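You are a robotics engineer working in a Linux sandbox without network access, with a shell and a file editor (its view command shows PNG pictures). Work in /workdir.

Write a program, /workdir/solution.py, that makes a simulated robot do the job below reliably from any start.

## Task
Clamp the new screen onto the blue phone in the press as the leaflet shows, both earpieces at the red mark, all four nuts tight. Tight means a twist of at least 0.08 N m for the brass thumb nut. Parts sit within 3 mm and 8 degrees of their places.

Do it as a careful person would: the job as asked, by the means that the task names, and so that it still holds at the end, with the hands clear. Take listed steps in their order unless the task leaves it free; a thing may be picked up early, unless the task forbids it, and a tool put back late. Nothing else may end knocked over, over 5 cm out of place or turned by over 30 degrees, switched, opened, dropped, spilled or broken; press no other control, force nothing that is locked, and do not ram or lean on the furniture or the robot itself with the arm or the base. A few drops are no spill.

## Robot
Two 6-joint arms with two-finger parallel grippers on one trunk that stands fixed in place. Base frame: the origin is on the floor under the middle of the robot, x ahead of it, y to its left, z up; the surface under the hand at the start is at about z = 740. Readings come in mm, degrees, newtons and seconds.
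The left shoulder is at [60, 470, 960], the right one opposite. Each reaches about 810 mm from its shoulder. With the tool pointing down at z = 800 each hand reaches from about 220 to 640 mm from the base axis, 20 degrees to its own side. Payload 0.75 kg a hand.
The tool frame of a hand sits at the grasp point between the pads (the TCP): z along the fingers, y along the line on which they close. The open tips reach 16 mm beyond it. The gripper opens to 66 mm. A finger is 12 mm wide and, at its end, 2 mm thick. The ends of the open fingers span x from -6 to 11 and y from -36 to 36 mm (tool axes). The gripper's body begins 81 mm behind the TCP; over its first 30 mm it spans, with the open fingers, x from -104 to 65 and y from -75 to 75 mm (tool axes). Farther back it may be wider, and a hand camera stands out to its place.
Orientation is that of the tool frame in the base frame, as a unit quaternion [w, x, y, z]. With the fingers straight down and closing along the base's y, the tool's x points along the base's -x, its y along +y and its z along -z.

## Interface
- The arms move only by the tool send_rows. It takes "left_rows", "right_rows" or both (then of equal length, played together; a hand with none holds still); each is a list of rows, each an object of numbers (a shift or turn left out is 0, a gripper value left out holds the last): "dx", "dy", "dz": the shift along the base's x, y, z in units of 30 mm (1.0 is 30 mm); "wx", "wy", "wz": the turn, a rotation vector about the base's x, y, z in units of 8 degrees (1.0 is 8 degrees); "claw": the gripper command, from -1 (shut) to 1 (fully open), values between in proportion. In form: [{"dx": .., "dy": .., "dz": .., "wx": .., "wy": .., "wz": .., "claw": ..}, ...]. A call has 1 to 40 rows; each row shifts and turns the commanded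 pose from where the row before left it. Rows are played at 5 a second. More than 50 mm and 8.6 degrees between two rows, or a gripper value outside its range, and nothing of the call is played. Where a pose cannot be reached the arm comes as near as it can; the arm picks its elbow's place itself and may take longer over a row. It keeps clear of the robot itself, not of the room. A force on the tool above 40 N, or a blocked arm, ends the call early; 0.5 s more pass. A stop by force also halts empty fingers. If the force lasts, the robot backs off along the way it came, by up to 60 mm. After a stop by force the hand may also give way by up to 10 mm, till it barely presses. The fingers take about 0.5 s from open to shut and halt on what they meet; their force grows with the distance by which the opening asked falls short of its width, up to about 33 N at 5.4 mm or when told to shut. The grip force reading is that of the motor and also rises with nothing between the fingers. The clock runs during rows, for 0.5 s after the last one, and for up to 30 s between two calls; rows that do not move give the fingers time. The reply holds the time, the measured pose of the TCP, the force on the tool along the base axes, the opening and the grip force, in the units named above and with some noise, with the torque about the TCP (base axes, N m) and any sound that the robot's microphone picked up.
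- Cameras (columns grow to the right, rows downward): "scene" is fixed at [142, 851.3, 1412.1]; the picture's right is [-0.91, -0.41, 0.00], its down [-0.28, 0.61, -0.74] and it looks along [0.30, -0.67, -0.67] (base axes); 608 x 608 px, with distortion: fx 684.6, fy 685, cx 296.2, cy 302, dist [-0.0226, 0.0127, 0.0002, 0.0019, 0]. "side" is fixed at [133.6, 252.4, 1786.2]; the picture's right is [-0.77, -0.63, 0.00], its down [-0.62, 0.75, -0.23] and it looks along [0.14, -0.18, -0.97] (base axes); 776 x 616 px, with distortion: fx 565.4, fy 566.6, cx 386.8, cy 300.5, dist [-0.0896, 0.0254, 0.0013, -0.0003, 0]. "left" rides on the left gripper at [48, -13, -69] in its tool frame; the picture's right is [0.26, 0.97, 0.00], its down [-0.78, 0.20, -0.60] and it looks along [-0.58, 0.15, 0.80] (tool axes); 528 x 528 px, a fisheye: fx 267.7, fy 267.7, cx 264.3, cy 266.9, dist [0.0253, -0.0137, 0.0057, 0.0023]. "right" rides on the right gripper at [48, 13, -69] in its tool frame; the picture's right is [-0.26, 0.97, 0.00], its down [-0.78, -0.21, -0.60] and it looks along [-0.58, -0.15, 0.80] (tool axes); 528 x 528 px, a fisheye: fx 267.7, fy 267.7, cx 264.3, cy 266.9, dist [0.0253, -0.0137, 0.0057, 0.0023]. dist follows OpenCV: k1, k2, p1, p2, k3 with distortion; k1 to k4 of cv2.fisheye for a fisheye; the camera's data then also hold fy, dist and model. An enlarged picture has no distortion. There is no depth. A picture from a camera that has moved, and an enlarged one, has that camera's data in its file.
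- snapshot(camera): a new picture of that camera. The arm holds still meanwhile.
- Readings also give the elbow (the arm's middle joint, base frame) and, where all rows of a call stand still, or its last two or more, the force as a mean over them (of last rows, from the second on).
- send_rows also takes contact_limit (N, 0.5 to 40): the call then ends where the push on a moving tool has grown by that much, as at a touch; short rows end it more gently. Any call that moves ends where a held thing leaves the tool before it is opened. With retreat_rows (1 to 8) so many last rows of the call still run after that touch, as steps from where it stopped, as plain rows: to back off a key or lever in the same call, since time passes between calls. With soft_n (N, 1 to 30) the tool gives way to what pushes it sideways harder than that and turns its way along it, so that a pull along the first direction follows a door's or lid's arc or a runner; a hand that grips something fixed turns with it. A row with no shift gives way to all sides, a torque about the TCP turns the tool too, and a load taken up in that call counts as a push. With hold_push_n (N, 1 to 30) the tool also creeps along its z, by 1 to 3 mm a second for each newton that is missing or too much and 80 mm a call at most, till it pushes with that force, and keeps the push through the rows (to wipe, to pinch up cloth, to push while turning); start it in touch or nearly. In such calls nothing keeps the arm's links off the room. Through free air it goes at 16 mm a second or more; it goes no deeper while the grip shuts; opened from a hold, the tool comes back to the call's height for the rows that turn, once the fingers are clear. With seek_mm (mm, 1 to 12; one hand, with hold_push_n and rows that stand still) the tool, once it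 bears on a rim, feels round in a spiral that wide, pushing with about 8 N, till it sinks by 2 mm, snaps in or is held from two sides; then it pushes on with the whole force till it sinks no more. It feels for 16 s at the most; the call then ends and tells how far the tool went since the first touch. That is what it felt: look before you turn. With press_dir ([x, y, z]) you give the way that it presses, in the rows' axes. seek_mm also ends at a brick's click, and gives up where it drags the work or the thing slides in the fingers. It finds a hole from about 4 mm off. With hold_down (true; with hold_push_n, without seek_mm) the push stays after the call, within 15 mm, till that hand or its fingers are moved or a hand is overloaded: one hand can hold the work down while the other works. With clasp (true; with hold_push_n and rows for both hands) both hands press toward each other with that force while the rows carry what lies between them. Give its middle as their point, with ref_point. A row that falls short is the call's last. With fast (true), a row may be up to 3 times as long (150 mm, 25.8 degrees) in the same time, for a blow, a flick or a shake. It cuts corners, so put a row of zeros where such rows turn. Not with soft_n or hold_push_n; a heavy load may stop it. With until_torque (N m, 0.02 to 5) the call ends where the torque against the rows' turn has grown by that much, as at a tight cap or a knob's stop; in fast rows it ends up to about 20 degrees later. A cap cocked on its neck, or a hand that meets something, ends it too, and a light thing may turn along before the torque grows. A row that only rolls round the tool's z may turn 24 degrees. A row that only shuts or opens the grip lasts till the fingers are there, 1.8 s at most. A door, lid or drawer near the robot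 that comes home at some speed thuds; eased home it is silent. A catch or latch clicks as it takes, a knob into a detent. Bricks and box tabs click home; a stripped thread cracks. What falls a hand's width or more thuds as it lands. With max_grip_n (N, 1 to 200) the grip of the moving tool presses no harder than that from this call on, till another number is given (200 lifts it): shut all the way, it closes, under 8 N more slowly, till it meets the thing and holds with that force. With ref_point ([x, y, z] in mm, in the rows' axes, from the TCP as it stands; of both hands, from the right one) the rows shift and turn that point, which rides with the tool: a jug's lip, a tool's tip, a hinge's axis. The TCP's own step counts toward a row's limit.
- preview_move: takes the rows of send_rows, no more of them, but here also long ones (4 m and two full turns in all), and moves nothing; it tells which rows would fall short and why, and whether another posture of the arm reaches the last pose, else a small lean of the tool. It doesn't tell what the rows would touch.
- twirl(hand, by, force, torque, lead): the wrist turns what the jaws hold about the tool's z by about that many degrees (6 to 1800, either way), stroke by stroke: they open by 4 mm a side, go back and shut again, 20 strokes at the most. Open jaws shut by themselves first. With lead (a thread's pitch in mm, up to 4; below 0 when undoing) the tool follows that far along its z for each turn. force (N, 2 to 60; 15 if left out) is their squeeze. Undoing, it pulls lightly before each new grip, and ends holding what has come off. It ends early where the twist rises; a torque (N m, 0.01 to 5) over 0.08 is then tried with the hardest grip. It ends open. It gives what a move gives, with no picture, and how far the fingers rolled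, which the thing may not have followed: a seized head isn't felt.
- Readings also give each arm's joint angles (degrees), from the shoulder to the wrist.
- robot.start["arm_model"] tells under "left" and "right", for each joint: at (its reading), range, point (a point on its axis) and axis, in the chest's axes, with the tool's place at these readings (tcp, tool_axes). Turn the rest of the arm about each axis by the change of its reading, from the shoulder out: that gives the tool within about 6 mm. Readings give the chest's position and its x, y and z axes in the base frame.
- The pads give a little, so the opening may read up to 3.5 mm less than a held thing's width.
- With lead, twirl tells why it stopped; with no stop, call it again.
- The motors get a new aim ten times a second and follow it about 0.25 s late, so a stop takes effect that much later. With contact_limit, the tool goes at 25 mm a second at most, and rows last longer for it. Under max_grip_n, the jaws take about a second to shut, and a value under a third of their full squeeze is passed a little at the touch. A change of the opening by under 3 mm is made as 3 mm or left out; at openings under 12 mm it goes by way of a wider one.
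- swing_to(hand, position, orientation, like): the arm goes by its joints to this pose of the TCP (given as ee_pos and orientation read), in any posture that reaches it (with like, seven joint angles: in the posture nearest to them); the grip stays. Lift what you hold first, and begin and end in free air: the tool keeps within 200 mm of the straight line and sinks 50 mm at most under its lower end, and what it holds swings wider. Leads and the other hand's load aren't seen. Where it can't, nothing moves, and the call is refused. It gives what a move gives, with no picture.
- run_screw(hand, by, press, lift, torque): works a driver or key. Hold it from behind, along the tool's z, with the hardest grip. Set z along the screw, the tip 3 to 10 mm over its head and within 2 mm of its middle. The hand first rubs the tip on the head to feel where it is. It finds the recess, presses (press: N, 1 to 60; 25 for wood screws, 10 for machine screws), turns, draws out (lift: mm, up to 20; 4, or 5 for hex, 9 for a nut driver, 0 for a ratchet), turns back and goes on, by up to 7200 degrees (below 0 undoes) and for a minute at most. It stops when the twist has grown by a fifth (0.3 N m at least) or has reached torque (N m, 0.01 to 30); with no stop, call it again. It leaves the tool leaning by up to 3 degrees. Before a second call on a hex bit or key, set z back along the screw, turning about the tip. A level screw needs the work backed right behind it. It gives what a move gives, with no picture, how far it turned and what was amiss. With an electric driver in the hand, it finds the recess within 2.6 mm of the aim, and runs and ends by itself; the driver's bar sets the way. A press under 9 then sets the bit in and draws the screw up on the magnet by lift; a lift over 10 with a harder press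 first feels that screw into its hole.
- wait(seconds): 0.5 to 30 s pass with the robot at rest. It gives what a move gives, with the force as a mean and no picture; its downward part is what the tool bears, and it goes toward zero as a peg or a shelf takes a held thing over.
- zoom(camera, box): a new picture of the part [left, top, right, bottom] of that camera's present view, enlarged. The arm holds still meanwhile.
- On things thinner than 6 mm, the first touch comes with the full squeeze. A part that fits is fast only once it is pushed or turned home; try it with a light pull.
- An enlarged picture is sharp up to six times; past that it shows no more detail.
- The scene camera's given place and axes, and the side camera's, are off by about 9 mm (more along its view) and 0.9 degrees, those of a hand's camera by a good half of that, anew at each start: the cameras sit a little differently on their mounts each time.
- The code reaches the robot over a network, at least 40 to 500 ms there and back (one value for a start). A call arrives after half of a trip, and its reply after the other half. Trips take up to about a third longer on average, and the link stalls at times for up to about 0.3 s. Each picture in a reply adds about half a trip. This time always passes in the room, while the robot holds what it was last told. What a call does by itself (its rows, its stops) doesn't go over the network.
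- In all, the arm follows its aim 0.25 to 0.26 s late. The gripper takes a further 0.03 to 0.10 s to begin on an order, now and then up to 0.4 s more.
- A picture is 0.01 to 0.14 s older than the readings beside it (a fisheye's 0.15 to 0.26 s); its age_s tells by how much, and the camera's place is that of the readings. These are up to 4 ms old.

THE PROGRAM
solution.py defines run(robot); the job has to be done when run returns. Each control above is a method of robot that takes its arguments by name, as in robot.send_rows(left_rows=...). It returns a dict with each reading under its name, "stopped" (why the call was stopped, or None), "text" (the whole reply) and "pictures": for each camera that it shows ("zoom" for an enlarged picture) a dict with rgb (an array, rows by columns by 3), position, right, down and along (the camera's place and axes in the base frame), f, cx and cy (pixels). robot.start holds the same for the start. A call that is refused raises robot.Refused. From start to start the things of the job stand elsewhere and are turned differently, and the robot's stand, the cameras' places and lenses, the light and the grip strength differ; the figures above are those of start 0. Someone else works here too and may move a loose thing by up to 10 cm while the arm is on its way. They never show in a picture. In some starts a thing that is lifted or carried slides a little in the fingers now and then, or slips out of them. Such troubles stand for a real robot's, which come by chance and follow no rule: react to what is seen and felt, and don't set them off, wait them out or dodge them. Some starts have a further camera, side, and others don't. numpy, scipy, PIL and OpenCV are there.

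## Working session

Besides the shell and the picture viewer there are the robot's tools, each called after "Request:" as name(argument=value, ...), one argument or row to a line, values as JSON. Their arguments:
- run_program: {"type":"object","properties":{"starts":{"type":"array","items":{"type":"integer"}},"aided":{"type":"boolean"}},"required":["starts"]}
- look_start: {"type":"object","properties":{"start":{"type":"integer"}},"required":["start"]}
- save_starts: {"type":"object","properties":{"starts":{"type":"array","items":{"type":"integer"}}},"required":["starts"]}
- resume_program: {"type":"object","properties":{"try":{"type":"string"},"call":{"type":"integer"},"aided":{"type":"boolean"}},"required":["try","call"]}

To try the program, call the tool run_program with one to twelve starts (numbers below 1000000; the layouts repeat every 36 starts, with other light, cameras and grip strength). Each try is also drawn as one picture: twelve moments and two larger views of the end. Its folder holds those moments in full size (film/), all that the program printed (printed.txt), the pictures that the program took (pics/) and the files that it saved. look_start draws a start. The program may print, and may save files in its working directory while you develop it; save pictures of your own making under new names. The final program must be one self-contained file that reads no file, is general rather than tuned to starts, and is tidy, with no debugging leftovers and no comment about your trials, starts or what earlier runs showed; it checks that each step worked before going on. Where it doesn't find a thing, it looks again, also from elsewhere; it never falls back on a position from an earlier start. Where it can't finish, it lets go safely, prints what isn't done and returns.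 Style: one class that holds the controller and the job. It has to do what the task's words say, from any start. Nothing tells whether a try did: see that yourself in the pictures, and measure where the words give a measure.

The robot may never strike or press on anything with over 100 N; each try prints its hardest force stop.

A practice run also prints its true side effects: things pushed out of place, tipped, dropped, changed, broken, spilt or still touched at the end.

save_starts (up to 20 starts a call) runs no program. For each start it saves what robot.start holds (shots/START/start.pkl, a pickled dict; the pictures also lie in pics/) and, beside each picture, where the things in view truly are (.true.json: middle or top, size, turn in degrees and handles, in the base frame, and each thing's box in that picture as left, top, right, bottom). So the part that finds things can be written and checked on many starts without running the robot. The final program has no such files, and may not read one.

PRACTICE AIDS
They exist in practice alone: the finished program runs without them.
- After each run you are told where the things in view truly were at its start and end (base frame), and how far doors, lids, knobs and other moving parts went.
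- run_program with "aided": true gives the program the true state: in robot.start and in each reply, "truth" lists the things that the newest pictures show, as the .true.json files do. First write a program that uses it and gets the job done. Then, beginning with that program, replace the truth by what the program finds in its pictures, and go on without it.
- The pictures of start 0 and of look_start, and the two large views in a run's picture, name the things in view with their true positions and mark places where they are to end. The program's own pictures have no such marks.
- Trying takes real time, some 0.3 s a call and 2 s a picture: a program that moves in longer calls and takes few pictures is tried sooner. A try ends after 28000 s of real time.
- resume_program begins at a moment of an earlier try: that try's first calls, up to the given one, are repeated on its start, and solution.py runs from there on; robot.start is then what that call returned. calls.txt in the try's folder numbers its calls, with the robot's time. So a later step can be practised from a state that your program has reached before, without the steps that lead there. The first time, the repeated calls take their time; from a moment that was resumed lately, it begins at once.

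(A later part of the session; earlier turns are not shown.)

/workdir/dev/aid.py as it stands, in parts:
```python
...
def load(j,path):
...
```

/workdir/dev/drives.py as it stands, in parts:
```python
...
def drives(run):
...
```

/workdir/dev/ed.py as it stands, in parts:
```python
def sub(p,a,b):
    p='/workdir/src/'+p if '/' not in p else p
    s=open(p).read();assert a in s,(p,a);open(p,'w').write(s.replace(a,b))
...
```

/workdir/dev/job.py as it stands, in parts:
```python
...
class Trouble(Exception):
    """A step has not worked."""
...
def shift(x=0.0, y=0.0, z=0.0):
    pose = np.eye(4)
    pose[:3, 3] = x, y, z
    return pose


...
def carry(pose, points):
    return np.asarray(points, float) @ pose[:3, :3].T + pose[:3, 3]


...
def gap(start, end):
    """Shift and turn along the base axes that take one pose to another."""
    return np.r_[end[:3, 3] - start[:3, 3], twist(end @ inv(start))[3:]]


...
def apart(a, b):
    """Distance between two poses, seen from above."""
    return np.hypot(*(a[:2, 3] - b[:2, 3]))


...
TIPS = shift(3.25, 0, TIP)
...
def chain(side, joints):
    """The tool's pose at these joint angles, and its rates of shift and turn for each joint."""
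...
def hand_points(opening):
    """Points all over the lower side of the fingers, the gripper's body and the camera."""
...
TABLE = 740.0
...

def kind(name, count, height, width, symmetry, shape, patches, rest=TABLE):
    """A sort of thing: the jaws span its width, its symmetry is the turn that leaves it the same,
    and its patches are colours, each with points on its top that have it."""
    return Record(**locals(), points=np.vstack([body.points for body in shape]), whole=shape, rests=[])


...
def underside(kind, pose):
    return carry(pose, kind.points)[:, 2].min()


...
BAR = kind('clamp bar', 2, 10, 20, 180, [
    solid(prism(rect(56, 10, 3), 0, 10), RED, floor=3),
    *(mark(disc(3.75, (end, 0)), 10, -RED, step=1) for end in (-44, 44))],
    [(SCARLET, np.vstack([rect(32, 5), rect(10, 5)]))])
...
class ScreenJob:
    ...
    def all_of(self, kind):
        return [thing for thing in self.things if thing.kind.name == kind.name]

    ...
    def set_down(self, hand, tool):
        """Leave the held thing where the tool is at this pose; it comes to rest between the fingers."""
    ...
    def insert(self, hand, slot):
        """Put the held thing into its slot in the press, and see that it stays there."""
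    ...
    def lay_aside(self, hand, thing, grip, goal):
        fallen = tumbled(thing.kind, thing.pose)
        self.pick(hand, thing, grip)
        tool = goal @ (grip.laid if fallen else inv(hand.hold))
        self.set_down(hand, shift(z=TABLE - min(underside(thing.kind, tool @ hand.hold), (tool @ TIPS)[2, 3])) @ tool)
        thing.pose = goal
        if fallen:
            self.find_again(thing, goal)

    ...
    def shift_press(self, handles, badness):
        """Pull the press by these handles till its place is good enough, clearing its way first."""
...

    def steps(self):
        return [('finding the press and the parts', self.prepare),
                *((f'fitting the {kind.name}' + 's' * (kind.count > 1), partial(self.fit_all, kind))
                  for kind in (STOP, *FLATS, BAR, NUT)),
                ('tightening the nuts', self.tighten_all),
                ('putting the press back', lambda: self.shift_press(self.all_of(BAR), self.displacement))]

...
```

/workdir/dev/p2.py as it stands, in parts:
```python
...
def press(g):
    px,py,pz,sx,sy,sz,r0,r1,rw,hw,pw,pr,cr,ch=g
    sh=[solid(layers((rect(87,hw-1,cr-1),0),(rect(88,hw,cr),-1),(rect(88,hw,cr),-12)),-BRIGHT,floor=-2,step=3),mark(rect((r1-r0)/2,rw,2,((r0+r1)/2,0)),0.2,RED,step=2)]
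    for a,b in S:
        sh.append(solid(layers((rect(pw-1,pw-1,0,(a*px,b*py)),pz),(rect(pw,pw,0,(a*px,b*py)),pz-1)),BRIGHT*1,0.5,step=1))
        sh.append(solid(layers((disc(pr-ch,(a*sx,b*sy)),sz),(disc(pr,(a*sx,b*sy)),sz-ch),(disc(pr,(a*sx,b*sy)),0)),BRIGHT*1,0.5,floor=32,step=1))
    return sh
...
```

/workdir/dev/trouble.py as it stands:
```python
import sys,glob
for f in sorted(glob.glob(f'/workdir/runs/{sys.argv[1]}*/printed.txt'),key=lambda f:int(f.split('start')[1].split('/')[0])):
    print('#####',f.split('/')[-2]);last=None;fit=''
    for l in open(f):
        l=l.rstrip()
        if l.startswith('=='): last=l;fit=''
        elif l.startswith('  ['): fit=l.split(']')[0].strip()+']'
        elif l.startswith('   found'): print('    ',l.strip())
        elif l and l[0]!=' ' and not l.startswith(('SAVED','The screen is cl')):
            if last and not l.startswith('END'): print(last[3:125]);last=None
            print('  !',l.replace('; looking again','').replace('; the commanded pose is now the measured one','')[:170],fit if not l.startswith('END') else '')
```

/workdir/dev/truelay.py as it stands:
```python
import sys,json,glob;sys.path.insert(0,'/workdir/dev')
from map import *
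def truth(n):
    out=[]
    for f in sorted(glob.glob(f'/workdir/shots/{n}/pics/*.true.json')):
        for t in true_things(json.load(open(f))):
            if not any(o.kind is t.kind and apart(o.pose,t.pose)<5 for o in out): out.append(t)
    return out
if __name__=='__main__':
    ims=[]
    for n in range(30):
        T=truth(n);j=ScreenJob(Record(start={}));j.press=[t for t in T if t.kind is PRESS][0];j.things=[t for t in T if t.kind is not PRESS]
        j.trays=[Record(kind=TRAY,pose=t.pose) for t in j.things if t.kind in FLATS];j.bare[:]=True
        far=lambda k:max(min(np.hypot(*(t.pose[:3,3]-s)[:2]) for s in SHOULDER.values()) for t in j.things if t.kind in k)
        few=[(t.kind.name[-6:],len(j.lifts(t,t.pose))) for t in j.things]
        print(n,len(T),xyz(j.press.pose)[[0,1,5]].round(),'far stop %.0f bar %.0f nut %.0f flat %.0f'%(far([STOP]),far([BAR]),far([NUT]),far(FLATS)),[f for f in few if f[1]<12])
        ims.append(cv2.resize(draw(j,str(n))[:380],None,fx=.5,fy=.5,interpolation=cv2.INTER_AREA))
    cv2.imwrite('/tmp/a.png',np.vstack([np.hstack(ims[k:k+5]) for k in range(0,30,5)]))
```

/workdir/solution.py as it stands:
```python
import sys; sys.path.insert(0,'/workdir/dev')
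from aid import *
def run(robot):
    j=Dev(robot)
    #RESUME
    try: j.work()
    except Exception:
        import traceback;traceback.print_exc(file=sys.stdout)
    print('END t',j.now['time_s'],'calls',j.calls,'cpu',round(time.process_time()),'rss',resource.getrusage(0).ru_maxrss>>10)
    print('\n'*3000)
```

```bash
cd /workdir; python3 dev/trouble.py 063 2>&1 | cut -c1-170; grep -c 'The screen is clamped' runs/063_start*/printed.txt | tr '\n' ' '
```

```text
##### 063_start194
t362 screen R tilt0 (-6.5, 180, 35, 0, 0) cost 154 from [ 622. -105.  752.   -9.] to [ 465. -315.  120.]
  ! the right arm was stopped: stopped in row 6 (right hand): the force on the tool passed its limit at 40 N (the readings are from after the stop) [7]
     found screen [ 617.3 -113.5  750.9] tilt 1  0.98 t459
t1261 pressure plate R tilt0 (0.5, 180, 0, 0, 0) cost 14 from [ 594. -275.  752.  171.] slot [ 0.  0. 21.  0.]
  ! the pressure plate is not where it was [67]
     found pressure plate [ 593.9 -283.4  750.7] tilt 4  1.0 t1294
  ! END t 2703.5 calls 1358 cpu 200 rss 169 
##### 063_start195
t1049 yellow pad R tilt0 (-3.5, 0, 0, 0, 0) cost 20 from [ 565. -165.  752.  173.] slot [  0.   0.  15. 180.]
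  ! the yellow pad does not go between the stops [75]
     found yellow pad [ 564.1 -167.2  753.1] tilt 0  1.0 t1239
  ! END t 2710.0 calls 1503 cpu 194 rss 169 
##### 063_start197
  ! END t 2061.4 calls 1311 cpu 188 rss 168 
##### 063_start198
t286 thumb nut R tilt0 (3, 270, 0, 0, 0) cost 46 from [416. -66. 740.  -0.] to [ 390. -225.    0.]
  ! the right arm was stopped: stopped in row 6 (right hand): the held thing left the tool [5]
     found thumb nut [407.8 -69.3 751.7] tilt 90  0.97 t339
     found thumb nut [ 389.5 -223.5  740. ] tilt 0  0.99 t432
t723 corner stop R tilt0 (7, 90, 7, 0, 0) cost 35 from [ 330. -135.  740.  -90.] slot [ 70. -38.   0.  90.]
  ! the corner stop is not where it was [24]
     found corner stop [ 379.7 -111.5  740. ] tilt 0  0.93 t762
  ! END t 2680.3 calls 1438 cpu 204 rss 178 
##### 063_start200
t2144 tighten left [30. 44. 48.]
  ! the left arm was stopped: stopped in row 2 (left hand): the held thing left the tool [147]
t2356 tighten left [30.   44.   42.67]
  ! the left arm was stopped: stopped in row 2 (left hand): the held thing left the tool [151]
  ! END t 2547.4 calls 1506 cpu 165 rss 169 
##### 063_start201
  ! END t 2279.8 calls 1427 cpu 243 rss 169 
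##### 063_start203
t2209 tighten left [-30.  44.  48.]
  ! the left arm was stopped: stopped in row 2 (left hand): the held thing left the tool [156]
  ! END t 2544.2 calls 1422 cpu 183 rss 169 
##### 063_start205
t1018 pressure plate R tilt0 (0.5, 0, -7, 0, 0) cost 28 from [ 607. -305.  752.    7.] slot [ 0.  0. 21.  0.]
  ! the pressure plate does not go between the stops [88]
     found pressure plate [ 605.2 -305.1  749.7] tilt 1  0.99 t1150
t1379 thumb nut L tilt0 (3, 270, 0, 0, 0) cost 10 from [330. 135. 740.   0.] slot [30. 44. 48.  0.]
  ! the left arm was stopped: stopped in row 11 (left hand): the force on the tool passed its limit at 40 N (the readings are from after the stop) [128]
     found thumb nut [326.9 133.2 740. ] tilt 0  0.99 t1442
t2286 pull left [404.51  13.86 -11.89] -> [464.    34.68  -4.07]
  ! the left arm was stopped: stopped in row 3 (left hand): the force on the tool passed its limit at 40 N (the readings are from after the stop) 
t2333 pull left [457.19  35.34  -4.91] -> [522.11  34.57  -6.39]
  ! the left arm was stopped: stopped in row 2 (left hand): the force on the tool passed its limit at 40 N (the readings are from after the stop) 
  ! END t 2363.6 calls 1623 cpu 184 rss 171 
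##### 063_start206
t383 pull left [561.12 -16.77  -0.94] -> [514.56 -28.89  19.14]
  ! the left arm was stopped: stopped in row 4 (left hand): the held thing left the tool 
t1244 clamp bar R tilt0 (2, 0, -14, 0, 0) cost 41 from [ 493. -247.  740.   87.] slot [30.  0. 31. 90.]
  ! the clamp bar is not where it was [89]
     found clamp bar [ 455.4 -295.4  740. ] tilt 0  1.0 t1277
t1328 thumb nut R tilt0 (3, 90, 0, 0, 0) cost 10 from [ 450. -195.  740.    0.] slot [-30. -44.  48.   0.]
  ! the right arm was stopped: stopped in row 11 (right hand): the held thing left the tool [97]
     found thumb nut [ 471.6 -120.4  754. ] tilt 180  0.98 t1369
     found thumb nut [ 351.8 -194.8  751.7] tilt 90  0.97 t1435
     found thumb nut [ 375.9 -199.7  740. ] tilt 0  0.98 t1516
t1901 tighten left [30. 44. 48.]
  ! the left arm was stopped: stopped in row 2 (left hand): the held thing left the tool [145]
t2666 pull right [470.81 -10.16  -3.19] -> [535.77 -10.66  -4.15]
  ! the right arm was stopped: stopped in row 3 (right hand): the held thing left the tool 
t2723 pull right [520.21 -17.39  -0.7 ] -> [560.21 -17.46  -0.82]
  ! the right arm was stopped: stopped in row 2 (right hand): the force on the tool passed its limit at 40 N (the readings are from after the stop) 
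  ! END t 2747.1 calls 1708 cpu 239 rss 180 
##### 063_start207
  ! END t 2087.4 calls 1319 cpu 147 rss 169 
##### 063_start208
t507 pull left [542.44 142.8    0.27] -> [493.33 173.47 -13.08]
  ! the left arm was stopped: stopped in row 2 (left hand): the held thing left the tool 
t2348 pull left [477.61 157.13  11.64] -> [537.11 136.29   3.87]
  ! the left arm was stopped: stopped in row 3 (left hand): the force on the tool passed its limit at 40 N (the readings are from after the stop) 
  ! END t 2434.8 calls 1514 cpu 177 rss 168 
##### 063_start209
t1466 thumb nut R tilt0 (3, 90, -21, 0, 0) cost 89 from [ 405. -135.  740.    0.] to [315. 120.   0.]
  ! the right arm was stopped: stopped in row 8 (right hand): the held thing left the tool [112]
     found thumb nut [ 395.6 -186.   754. ] tilt 180  0.99 t1524
     found thumb nut [ 351.1 -194.3  751.7] tilt 90  0.98 t1590
     found thumb nut [ 359.8 -182.5  740. ] tilt 0  0.99 t1666
t2512 pull left [398.61   9.08  -9.73] -> [423.15  61.61   4.68]
  ! the left arm was stopped: stopped in row 2 (left hand): the force on the tool passed its limit at 40 N (the readings are from after the stop) 
  ! END t 3307.7 calls 2027 cpu 309 rss 171 
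runs/063_start194/printed.txt:1 runs/063_start195/printed.txt:1 runs/063_start197/printed.txt:1 runs/063_start198/printed.txt:1 runs/063_start200/printed.txt:1 runs/063_start201/printed.txt:1 runs/063_start203/printed.txt:1 runs/063_start205/printed.txt:1 runs/063_start206/printed.txt:1 runs/063_start207/printed.txt:1 runs/063_start208/printed.txt:1 runs/063_start209/printed.txt:1 
```

```bash
cd /workdir; grep -A12 '== t362' runs/063_start194/printed.txt | cut -c1-170; grep -A12 '== t1379' runs/063_start205/printed.txt | cut -c1-170; cat > /tmp/dr.py <<'E'
import sys;sys.path.insert(0,'/workdir/dev')
from aid import *
d,t0,t1=sys.argv[1],float(sys.argv[2]),float(sys.argv[3]);f=open(f'/workdir/runs/{d}/drives.pkl','rb')
try:
    while 1:
        x=pickle.load(f)
        if t0<=x['t']<=t1: print(f"{x['t']:.1f}",x['side'][0],x['who'][:3],(chain(x['side'],x['after'])[0]@TIPS)[:3,3].round(1),'goal',(chain(x['side'],x['goal'])[0]@TIPS)[:3,3].round(1),x['after'].round())
except EOFError: pass
E
python3 /tmp/dr.py 063_start194 365 420; python3 /tmp/dr.py 063_start205 1379 1425; cat dev/pics.py; head -3 runs/063_start194/calls.txt | cut -c1-200
```

```text
== t362 screen R tilt0 (-6.5, 180, 35, 0, 0) cost 154 from [ 622. -105.  752.   -9.] to [ 465. -315.  120.]
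  [6] t388 locate screen 0.99/358 [-3.3 -4.4 -0.4 -0.2  0.   1.2]
   shut 57.2 13.0
  [7] t398 check_hold screen 0.99/332 [ 0.  -1.7  0.  -0.5 -0.1  0. ]
the right arm was stopped: stopped in row 6 (right hand): the force on the tool passed its limit at 40 N (the readings are from after the stop); the commanded pose is now
   sight True [480.8   15.19  -3.51]
   found screen [ 617.3 -113.5  750.9] tilt 1  0.98 t459
SAVED c189 t 459.0 call 189
  [8] t475 locate press 0.75/249 [-0.3  0.3  0.3 -0.1 -0.   0.1]
   shut 5.4 26.8
== t485 pull right [480.8   15.19  -3.51] -> [425.68   5.18 -18.69]
   forces 22,15,-14 22,14,-14 21,12,-15 20,12,-16 20,12,-14 14,9,-12 20,13,-14 13,9,-11 19,13,-14 7,2,-1 20,13,-13 9,1,0 19,11,-12 11,1,1 19,11,-13 12,2,2 18,10,-12 -4,-4
   pulled [-70.2   0.7   1.5  -0.3   0.9 -14.4] 5.4 t513
== t1379 thumb nut L tilt0 (3, 270, 0, 0, 0) cost 10 from [330. 135. 740.   0.] slot [30. 44. 48.  0.]
  [125] t1392 locate thumb  0.98/87 [-0.7  2.2  1.2 -0.   0.  -6. ]
   shut 23.0 20.9
  [126] t1400 check_hold thumb  1.00/57 [-0.7  0.2  0.   0.  -0.   0.6]
  [127] t1404 check_hold thumb  0.95/54 [-0.1 -0.5 -0.7  0.1  0.1  0.7]
  [128] t1404 aim_at press 0.69/56 [-0.1  0.5  0.7 -0.4  0.3 -0.2]
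     settle  [-0.3 -0.   8.   0.3 -0.2 -0.1] [ 5. -6. -4.]
the left arm was stopped: stopped in row 11 (left hand): the force on the tool passed its limit at 40 N (the readings are from after the stop); the commanded pose is now 
   sight True [404.51  13.86 -11.89]
  [129] t1442 inspect 1.00 [324. 132. 740.] -> 0.99 [327. 133. 740.] tilt 0
   found thumb nut [326.9 133.2 740. ] tilt 0  0.99 t1442
SAVED c877 t 1442.2 call 877
== t1442 thumb nut L tilt0 (3, 270, 0, 0, 0) cost 10 from [327. 133. 740.  -0.] slot [30. 44. 48.  0.]
378.0 l ['go', 'go', 'travel'] [280.3 392.7 948. ] goal [276.5 394.  945.5] [ 17. -21. 130.   2.  70.  23.]
388.0 r ['go', 'go', 'travel'] [621.7 -98.5 793.5] goal [621.9 -97.7 795. ] [  43.   63.   43.  -37.   55. -111.]
390.5 r ['go', 'go', 'straddle'] [ 618.  -101.2  767.3] goal [ 618.  -100.5  767.6] [  43.   64.   47.  -39.   51. -110.]
392.1 r ['go', 'go', 'straddle'] [ 618.2 -101.3  754.9] goal [ 618.  -100.3  754.1] [  43.   65.   47.  -40.   50. -108.]
393.4 r ['settle', 'f', 'straddle'] [ 618.  -101.1  753.9] goal [ 617.6 -100.9  754.3] [  43.   65.   47.  -39.   50. -108.]
397.9 r ['go', 'go', 'pick'] [ 617.  -103.6  785.6] goal [ 618.6 -102.8  789.1] [  43.   62.   47.  -38.   53. -110.]
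411.0 r ['go', 'go', 'travel'] [ 456.6 -319.4  755.1] goal [ 458.  -317.4  752.6] [ 7. 43. 89. 29. 68. 51.]
414.7 r ['relax', 'get_clear', 'recover'] [ 464.9 -315.6  754.7] goal [ 463.5 -316.   753.5] [ 8. 44. 88. 29. 68. 53.]
1379.4 r ['go', 'go', 'let_go'] [326.  138.7 795.1] goal [325.5 138.2 796.6] [ 64.  66.  29.   9.  66. -33.]
1385.8 r ['go', 'go', 'travel'] [ 284.6 -397.4  948.5] goal [ 281.9 -399.6  945.7] [ 19. -21. 130.  -1.  69.  15.]
1392.1 l ['go', 'go', 'travel'] [330.1 142.9 784.2] goal [329.4 142.  783.9] [ 51.  30. 100.  -1.  52. -41.]
1395.0 l ['go', 'go', 'straddle'] [328.4 142.8 761.2] goal [329.  144.  759.9] [ 51.  32. 101.  -1.  48. -47.]
1396.2 l ['go', 'go', 'straddle'] [328.1 144.2 744.4] goal [329.  143.9 744.9] [ 51.  34. 101.  -1.  46. -47.]
1399.7 l ['go', 'go', 'pick'] [328.7 145.1 778.4] goal [328.2 144.4 778.8] [ 51.  30. 101.  -1.  51. -47.]
1404.0 l ['go', 'go', 'travel'] [440.7  57.7 821. ] goal [442.1  58.7 822.1] [ 48.  53.  48.  -1.  81. -57.]
1406.8 l ['go', 'go', 'slip_on'] [439.   60.2 809.4] goal [442.5  59.5 812.9] [ 48.  53.  50.  -1.  79. -58.]
1407.9 l ['settle', 'f', 'slip_on'] [443.7  59.8 812.4] goal [442.4  59.5 813. ] [ 48.  53.  50.  -2.  79. -58.]
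1408.9 l ['settle', 'f', 'slip_on'] [441.7  60.8 813.3] goal [442.5  59.5 812.4] [ 48.  53.  50.  -1.  79. -58.]
1409.9 l ['settle', 'f', 'slip_on'] [441.8  59.4 813.6] goal [442.7  59.7 813.3] [ 48.  53.  50.  -1.  79. -58.]
1410.8 l ['settle', 'f', 'slip_on'] [442.2  59.6 813.9] goal [442.2  59.8 813.6] [ 48.  53.  50.  -1.  79. -58.]
1414.5 l ['relax', 'get_clear', 'recover'] [444.2  61.8 809.2] goal [443.5  62.2 806.4] [ 48.  53.  50.  -2.  79. -58.]
1418.6 l ['go', 'go', 'travel'] [328.3 144.4 764.9] goal [328.1 144.3 765.8] [ 51.  32. 101.  -1.  49. -47.]
1420.1 l ['go', 'go', 'set_down'] [328.5 143.5 746. ] goal [328.1 144.2 745.7] [ 51.  34. 101.  -1.  46. -47.]
1421.3 l ['relax', 'set_down', 'get_clear'] [328.3 143.3 745.9] goal [328.5 143.5 746. ] [ 51.  34. 101.  -1.  46. -47.]
import sys,glob,cv2,numpy as np
run=f'/workdir/runs/{sys.argv[1]}';t0,t1=map(float,sys.argv[2:4]);step=int(sys.argv[4]) if len(sys.argv)>4 else 1
F=[];P=iter(sorted((f for f in glob.glob(run+'/pics/*.png') if '/000_' not in f),key=lambda f:int(f.split('/')[-1].split('_')[0])))
for l in open(run+'/calls.txt'):
    w=l.split()
    if len(w)>3 and w[3] in('zoom','snapshot'):
        f=next(P)
        if t0<=float(w[1])<=t1: F.append((f,w[1]))
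F=F[::-1][::step][::-1];n=len(F);cols=min(n,3) if n<=6 else 4 if n<=12 else 6;size=min(528,1500//cols)
ims=[cv2.putText(cv2.resize(cv2.imread(f),(size,size),interpolation=cv2.INTER_AREA),t,(5,20),0,0.6,(0,255,255),2) for f,t in F]
while len(ims)%cols: ims.append(np.zeros_like(ims[0]))
cv2.imwrite('/tmp/a.png',np.vstack([np.hstack(ims[i:i+cols]) for i in range(0,len(ims),cols)]))
1 1.0 s swing_to
2 2.2 s swing_to
3 3.4 s swing_to
```

```bash
cd /workdir; PYTHONPATH=dev python3 - <<'E'
from ed import *
import re
sub('g_job.py','''        self.set_down(hand, shift(z=TABLE - min(underside(thing.kind, tool @ hand.hold), (tool @ TIPS)[2, 3])) @ tool)
''','''        lowest = min(underside(thing.kind, tool @ hand.hold), carry(tool, hand_points(thing.kind.width))[:, 2].min())
        self.set_down(hand, shift(z=TABLE - lowest) @ tool)
''')
sub('g_job.py','''    def steps(self):''','''    def put_back(self):
        self.shift_press(self.all_of(BAR), self.displacement)
        if (np.abs(gap(self.stands[0], self.press.pose)[5]) > 30) or apart(self.stands[0], self.press.pose) > 50:
            raise Trouble('the press does not go back to its place')

    def steps(self):'''.replace("(np.abs(gap(self.stands[0], self.press.pose)[5]) > 30) or apart(self.stands[0], self.press.pose) > 50","apart(self.stands[0], self.press.pose) > 50 or abs(gap(self.stands[0], self.press.pose)[5]) > 30"))
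sub('g_job.py',"lambda: self.shift_press(self.all_of(BAR), self.displacement))]","self.put_back)]")
s=open('src/a_head.py').read()
s=s.replace('def kind(name,','def sort(name,');s,n=re.subn(r"= kind\(","= sort(",s);print(n)
open('src/a_head.py','w').write(s)
E
python3 dev/build.py; grep -n 'kind(' dev/job.py dev/*.py | head; awk 'length>120' dev/job.py; python3 - <<'E'
import ast,re,collections
s=open('/workdir/dev/job.py').read();t=ast.parse(s)
names=collections.Counter(re.findall(r'[A-Za-z_]\w*',s))
defs=[n.name for n in ast.walk(t) if isinstance(n,(ast.FunctionDef,ast.ClassDef))]
defs+=[x.id for n in t.body if isinstance(n,ast.Assign) for g in n.targets for x in ast.walk(g) if isinstance(x,ast.Name)]
defs+=[a.asname or a.name for n in t.body if isinstance(n,(ast.Import,ast.ImportFrom)) for a in n.names]
print('unused',[d for d in defs if names[d]<2])
for f in ast.walk(t):
    if isinstance(f,ast.FunctionDef):
        st={x.id for x in ast.walk(f) if isinstance(x,ast.Name) and isinstance(x.ctx,ast.Store)}|{a.arg for a in f.args.args}
        ld={x.id for x in ast.walk(f) if isinstance(x,ast.Name) and isinstance(x.ctx,ast.Load)}
        if st-ld-{'_','self'}: print(f.name,st-ld-{'_','self'})
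print(len(s.splitlines()),'lines;',re.findall(r'open\(|imread|pickle|truth|print\(',s))
E
sed -n '/^def sort/,/^BEZEL/p' dev/job.py | head -50; grep -n '#' dev/job.py | grep -v -- '-----'
```

```text
12
unused []
sort {'symmetry', 'count', 'name', 'height', 'width', 'rest', 'patches'}
hitches {'ways'}
tug {'press'}
1876 lines; ['print(', 'print(', 'print(', 'print(', 'print(', 'print(', 'print(', 'print(', 'print(', 'print(', 'print(', 'print(', 'print(', 'print(', 'print(']
def sort(name, count, height, width, symmetry, shape, patches, rest=TABLE):
    """A sort of thing: the jaws span its width, its symmetry is the turn that leaves it the same,
    and its patches are colours, each with points on its top that have it."""
    return Record(**locals(), points=np.vstack([body.points for body in shape]), whole=shape, rests=[])


def resting(kind, orientation):
    """The pose in which a thing that is turned so lies on a level top, about the origin."""
    points = carry(orientation, kind.points)
    return shift(*-points[:, :2].mean(0), -points[:, 2].min()) @ orientation


def may_tumble(kind, colour, whole, orientations):
    """Give a small part the shape by which it is known any way up, and the other ways in which it can lie."""
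    kind.colour, kind.whole = colour, whole
    kind.points = np.vstack([body.points for body in whole])
    kind.rests = [np.eye(4), *(resting(kind, orientation) for orientation in orientations)]


def tumbled(kind, pose):
    return kind is BAR_ON_EDGE or bool(kind.rests) and tilt(pose) > 30


def centroid(kind, pose):
    return carry(pose, kind.points).mean(0)


def underside(kind, pose):
    return carry(pose, kind.points)[:, 2].min()


def shape_at(kind, pose):
    return kind.whole if tumbled(kind, pose) else kind.shape


BLACK = (-60, 300), (0, 0.5), (0.05, 0.62)
GREY = (-60, 300), (0, 0.22), (0.6, 9)
LIGHT = (-60, 300), (0, 1), (0.45, 9)
SCARLET = (-20, 13), (0.4, 1), (0.4, 9)
ORANGE = (12, 40), (0.5, 1), (0.4, 9)
GOLD = (36, 70), (0.25, 1), (0.4, 9)
BRONZE = (30, 70), (0.28, 1), (0.2, 9)
GRASS = (100, 170), (0.25, 1), (0.4, 9)
NAVY = (195, 240), (0.12, 1), (0.3, 9)
BARE = (-60, 300), (0, 0.07), (0.55, 1.35)
BORDER, MIDDLE = rect(59.5, 27, 6.3)[::2], disc(1, count=8) * [36, 18]

PRESS = sort('press', 1, 0, 6, 360, [
    solid(layers((rect(87, 67, 4), 0), (rect(88, 68, 5), -1), (rect(88, 68, 5), -12)), DARK, floor=-2, step=3),
    mark(rect(6, 12, 2, (78, 0)), 0.2, RED),
101:# Tints weigh the four channels of a balanced image: red, green, blue and brass.
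```

```bash
cd /workdir; grep -nE '(^|[^t])print\(' dev/job.py; timeout 400 python3 dev/mixsim.py 12,19; cp dev/job.py solution.py; cp dev/job.py fallback_064.py; cp -r src src_064; md5sum solution.py; head -20 solution.py
```

```text
1770:            print(f'{trouble}; looking again')
1774:            print(f'{trouble}; looking again')
1865:            print('The screen is clamped onto the phone, and all four nuts are tight.')
1867:            print(f"Stopped because {trouble}. Not done: {', '.join(name for name, _ in steps)}.")
12 ok (433,15,1) moves 19 worst 72 back 36 cpu 56: PULLr(397,16,-7) nutR72> nutR57>
19 ok (481,40,5) moves 24 worst 69 back 36 cpu 105: stopL46> stopL50> nutR41> nutR43> PULLl(430,5,-8) PULLl(397,-7,1) stopR69/21 nutR64> PULLl(460,11,7)
d1d519edd0a59eb2811b16d8023cebfa  solution.py
"""Clamp a new screen onto a phone in a screen press, with two arms and their hand cameras.

Lengths are in mm and angles in degrees; poses are 4 x 4 matrices in the base frame unless
said otherwise. A part's frame lies in the middle of its underside, the press's in the middle
of its top face, with x toward the red mark.
"""
from collections import Counter
from contextlib import suppress
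from functools import cache, partial
from itertools import islice, pairwise, product, takewhile

import cv2
import numpy as np
from scipy.optimize import least_squares
from scipy.spatial import ConvexHull
from scipy.spatial.transform import Rotation


class Trouble(Exception):
    """A step has not worked."""
```

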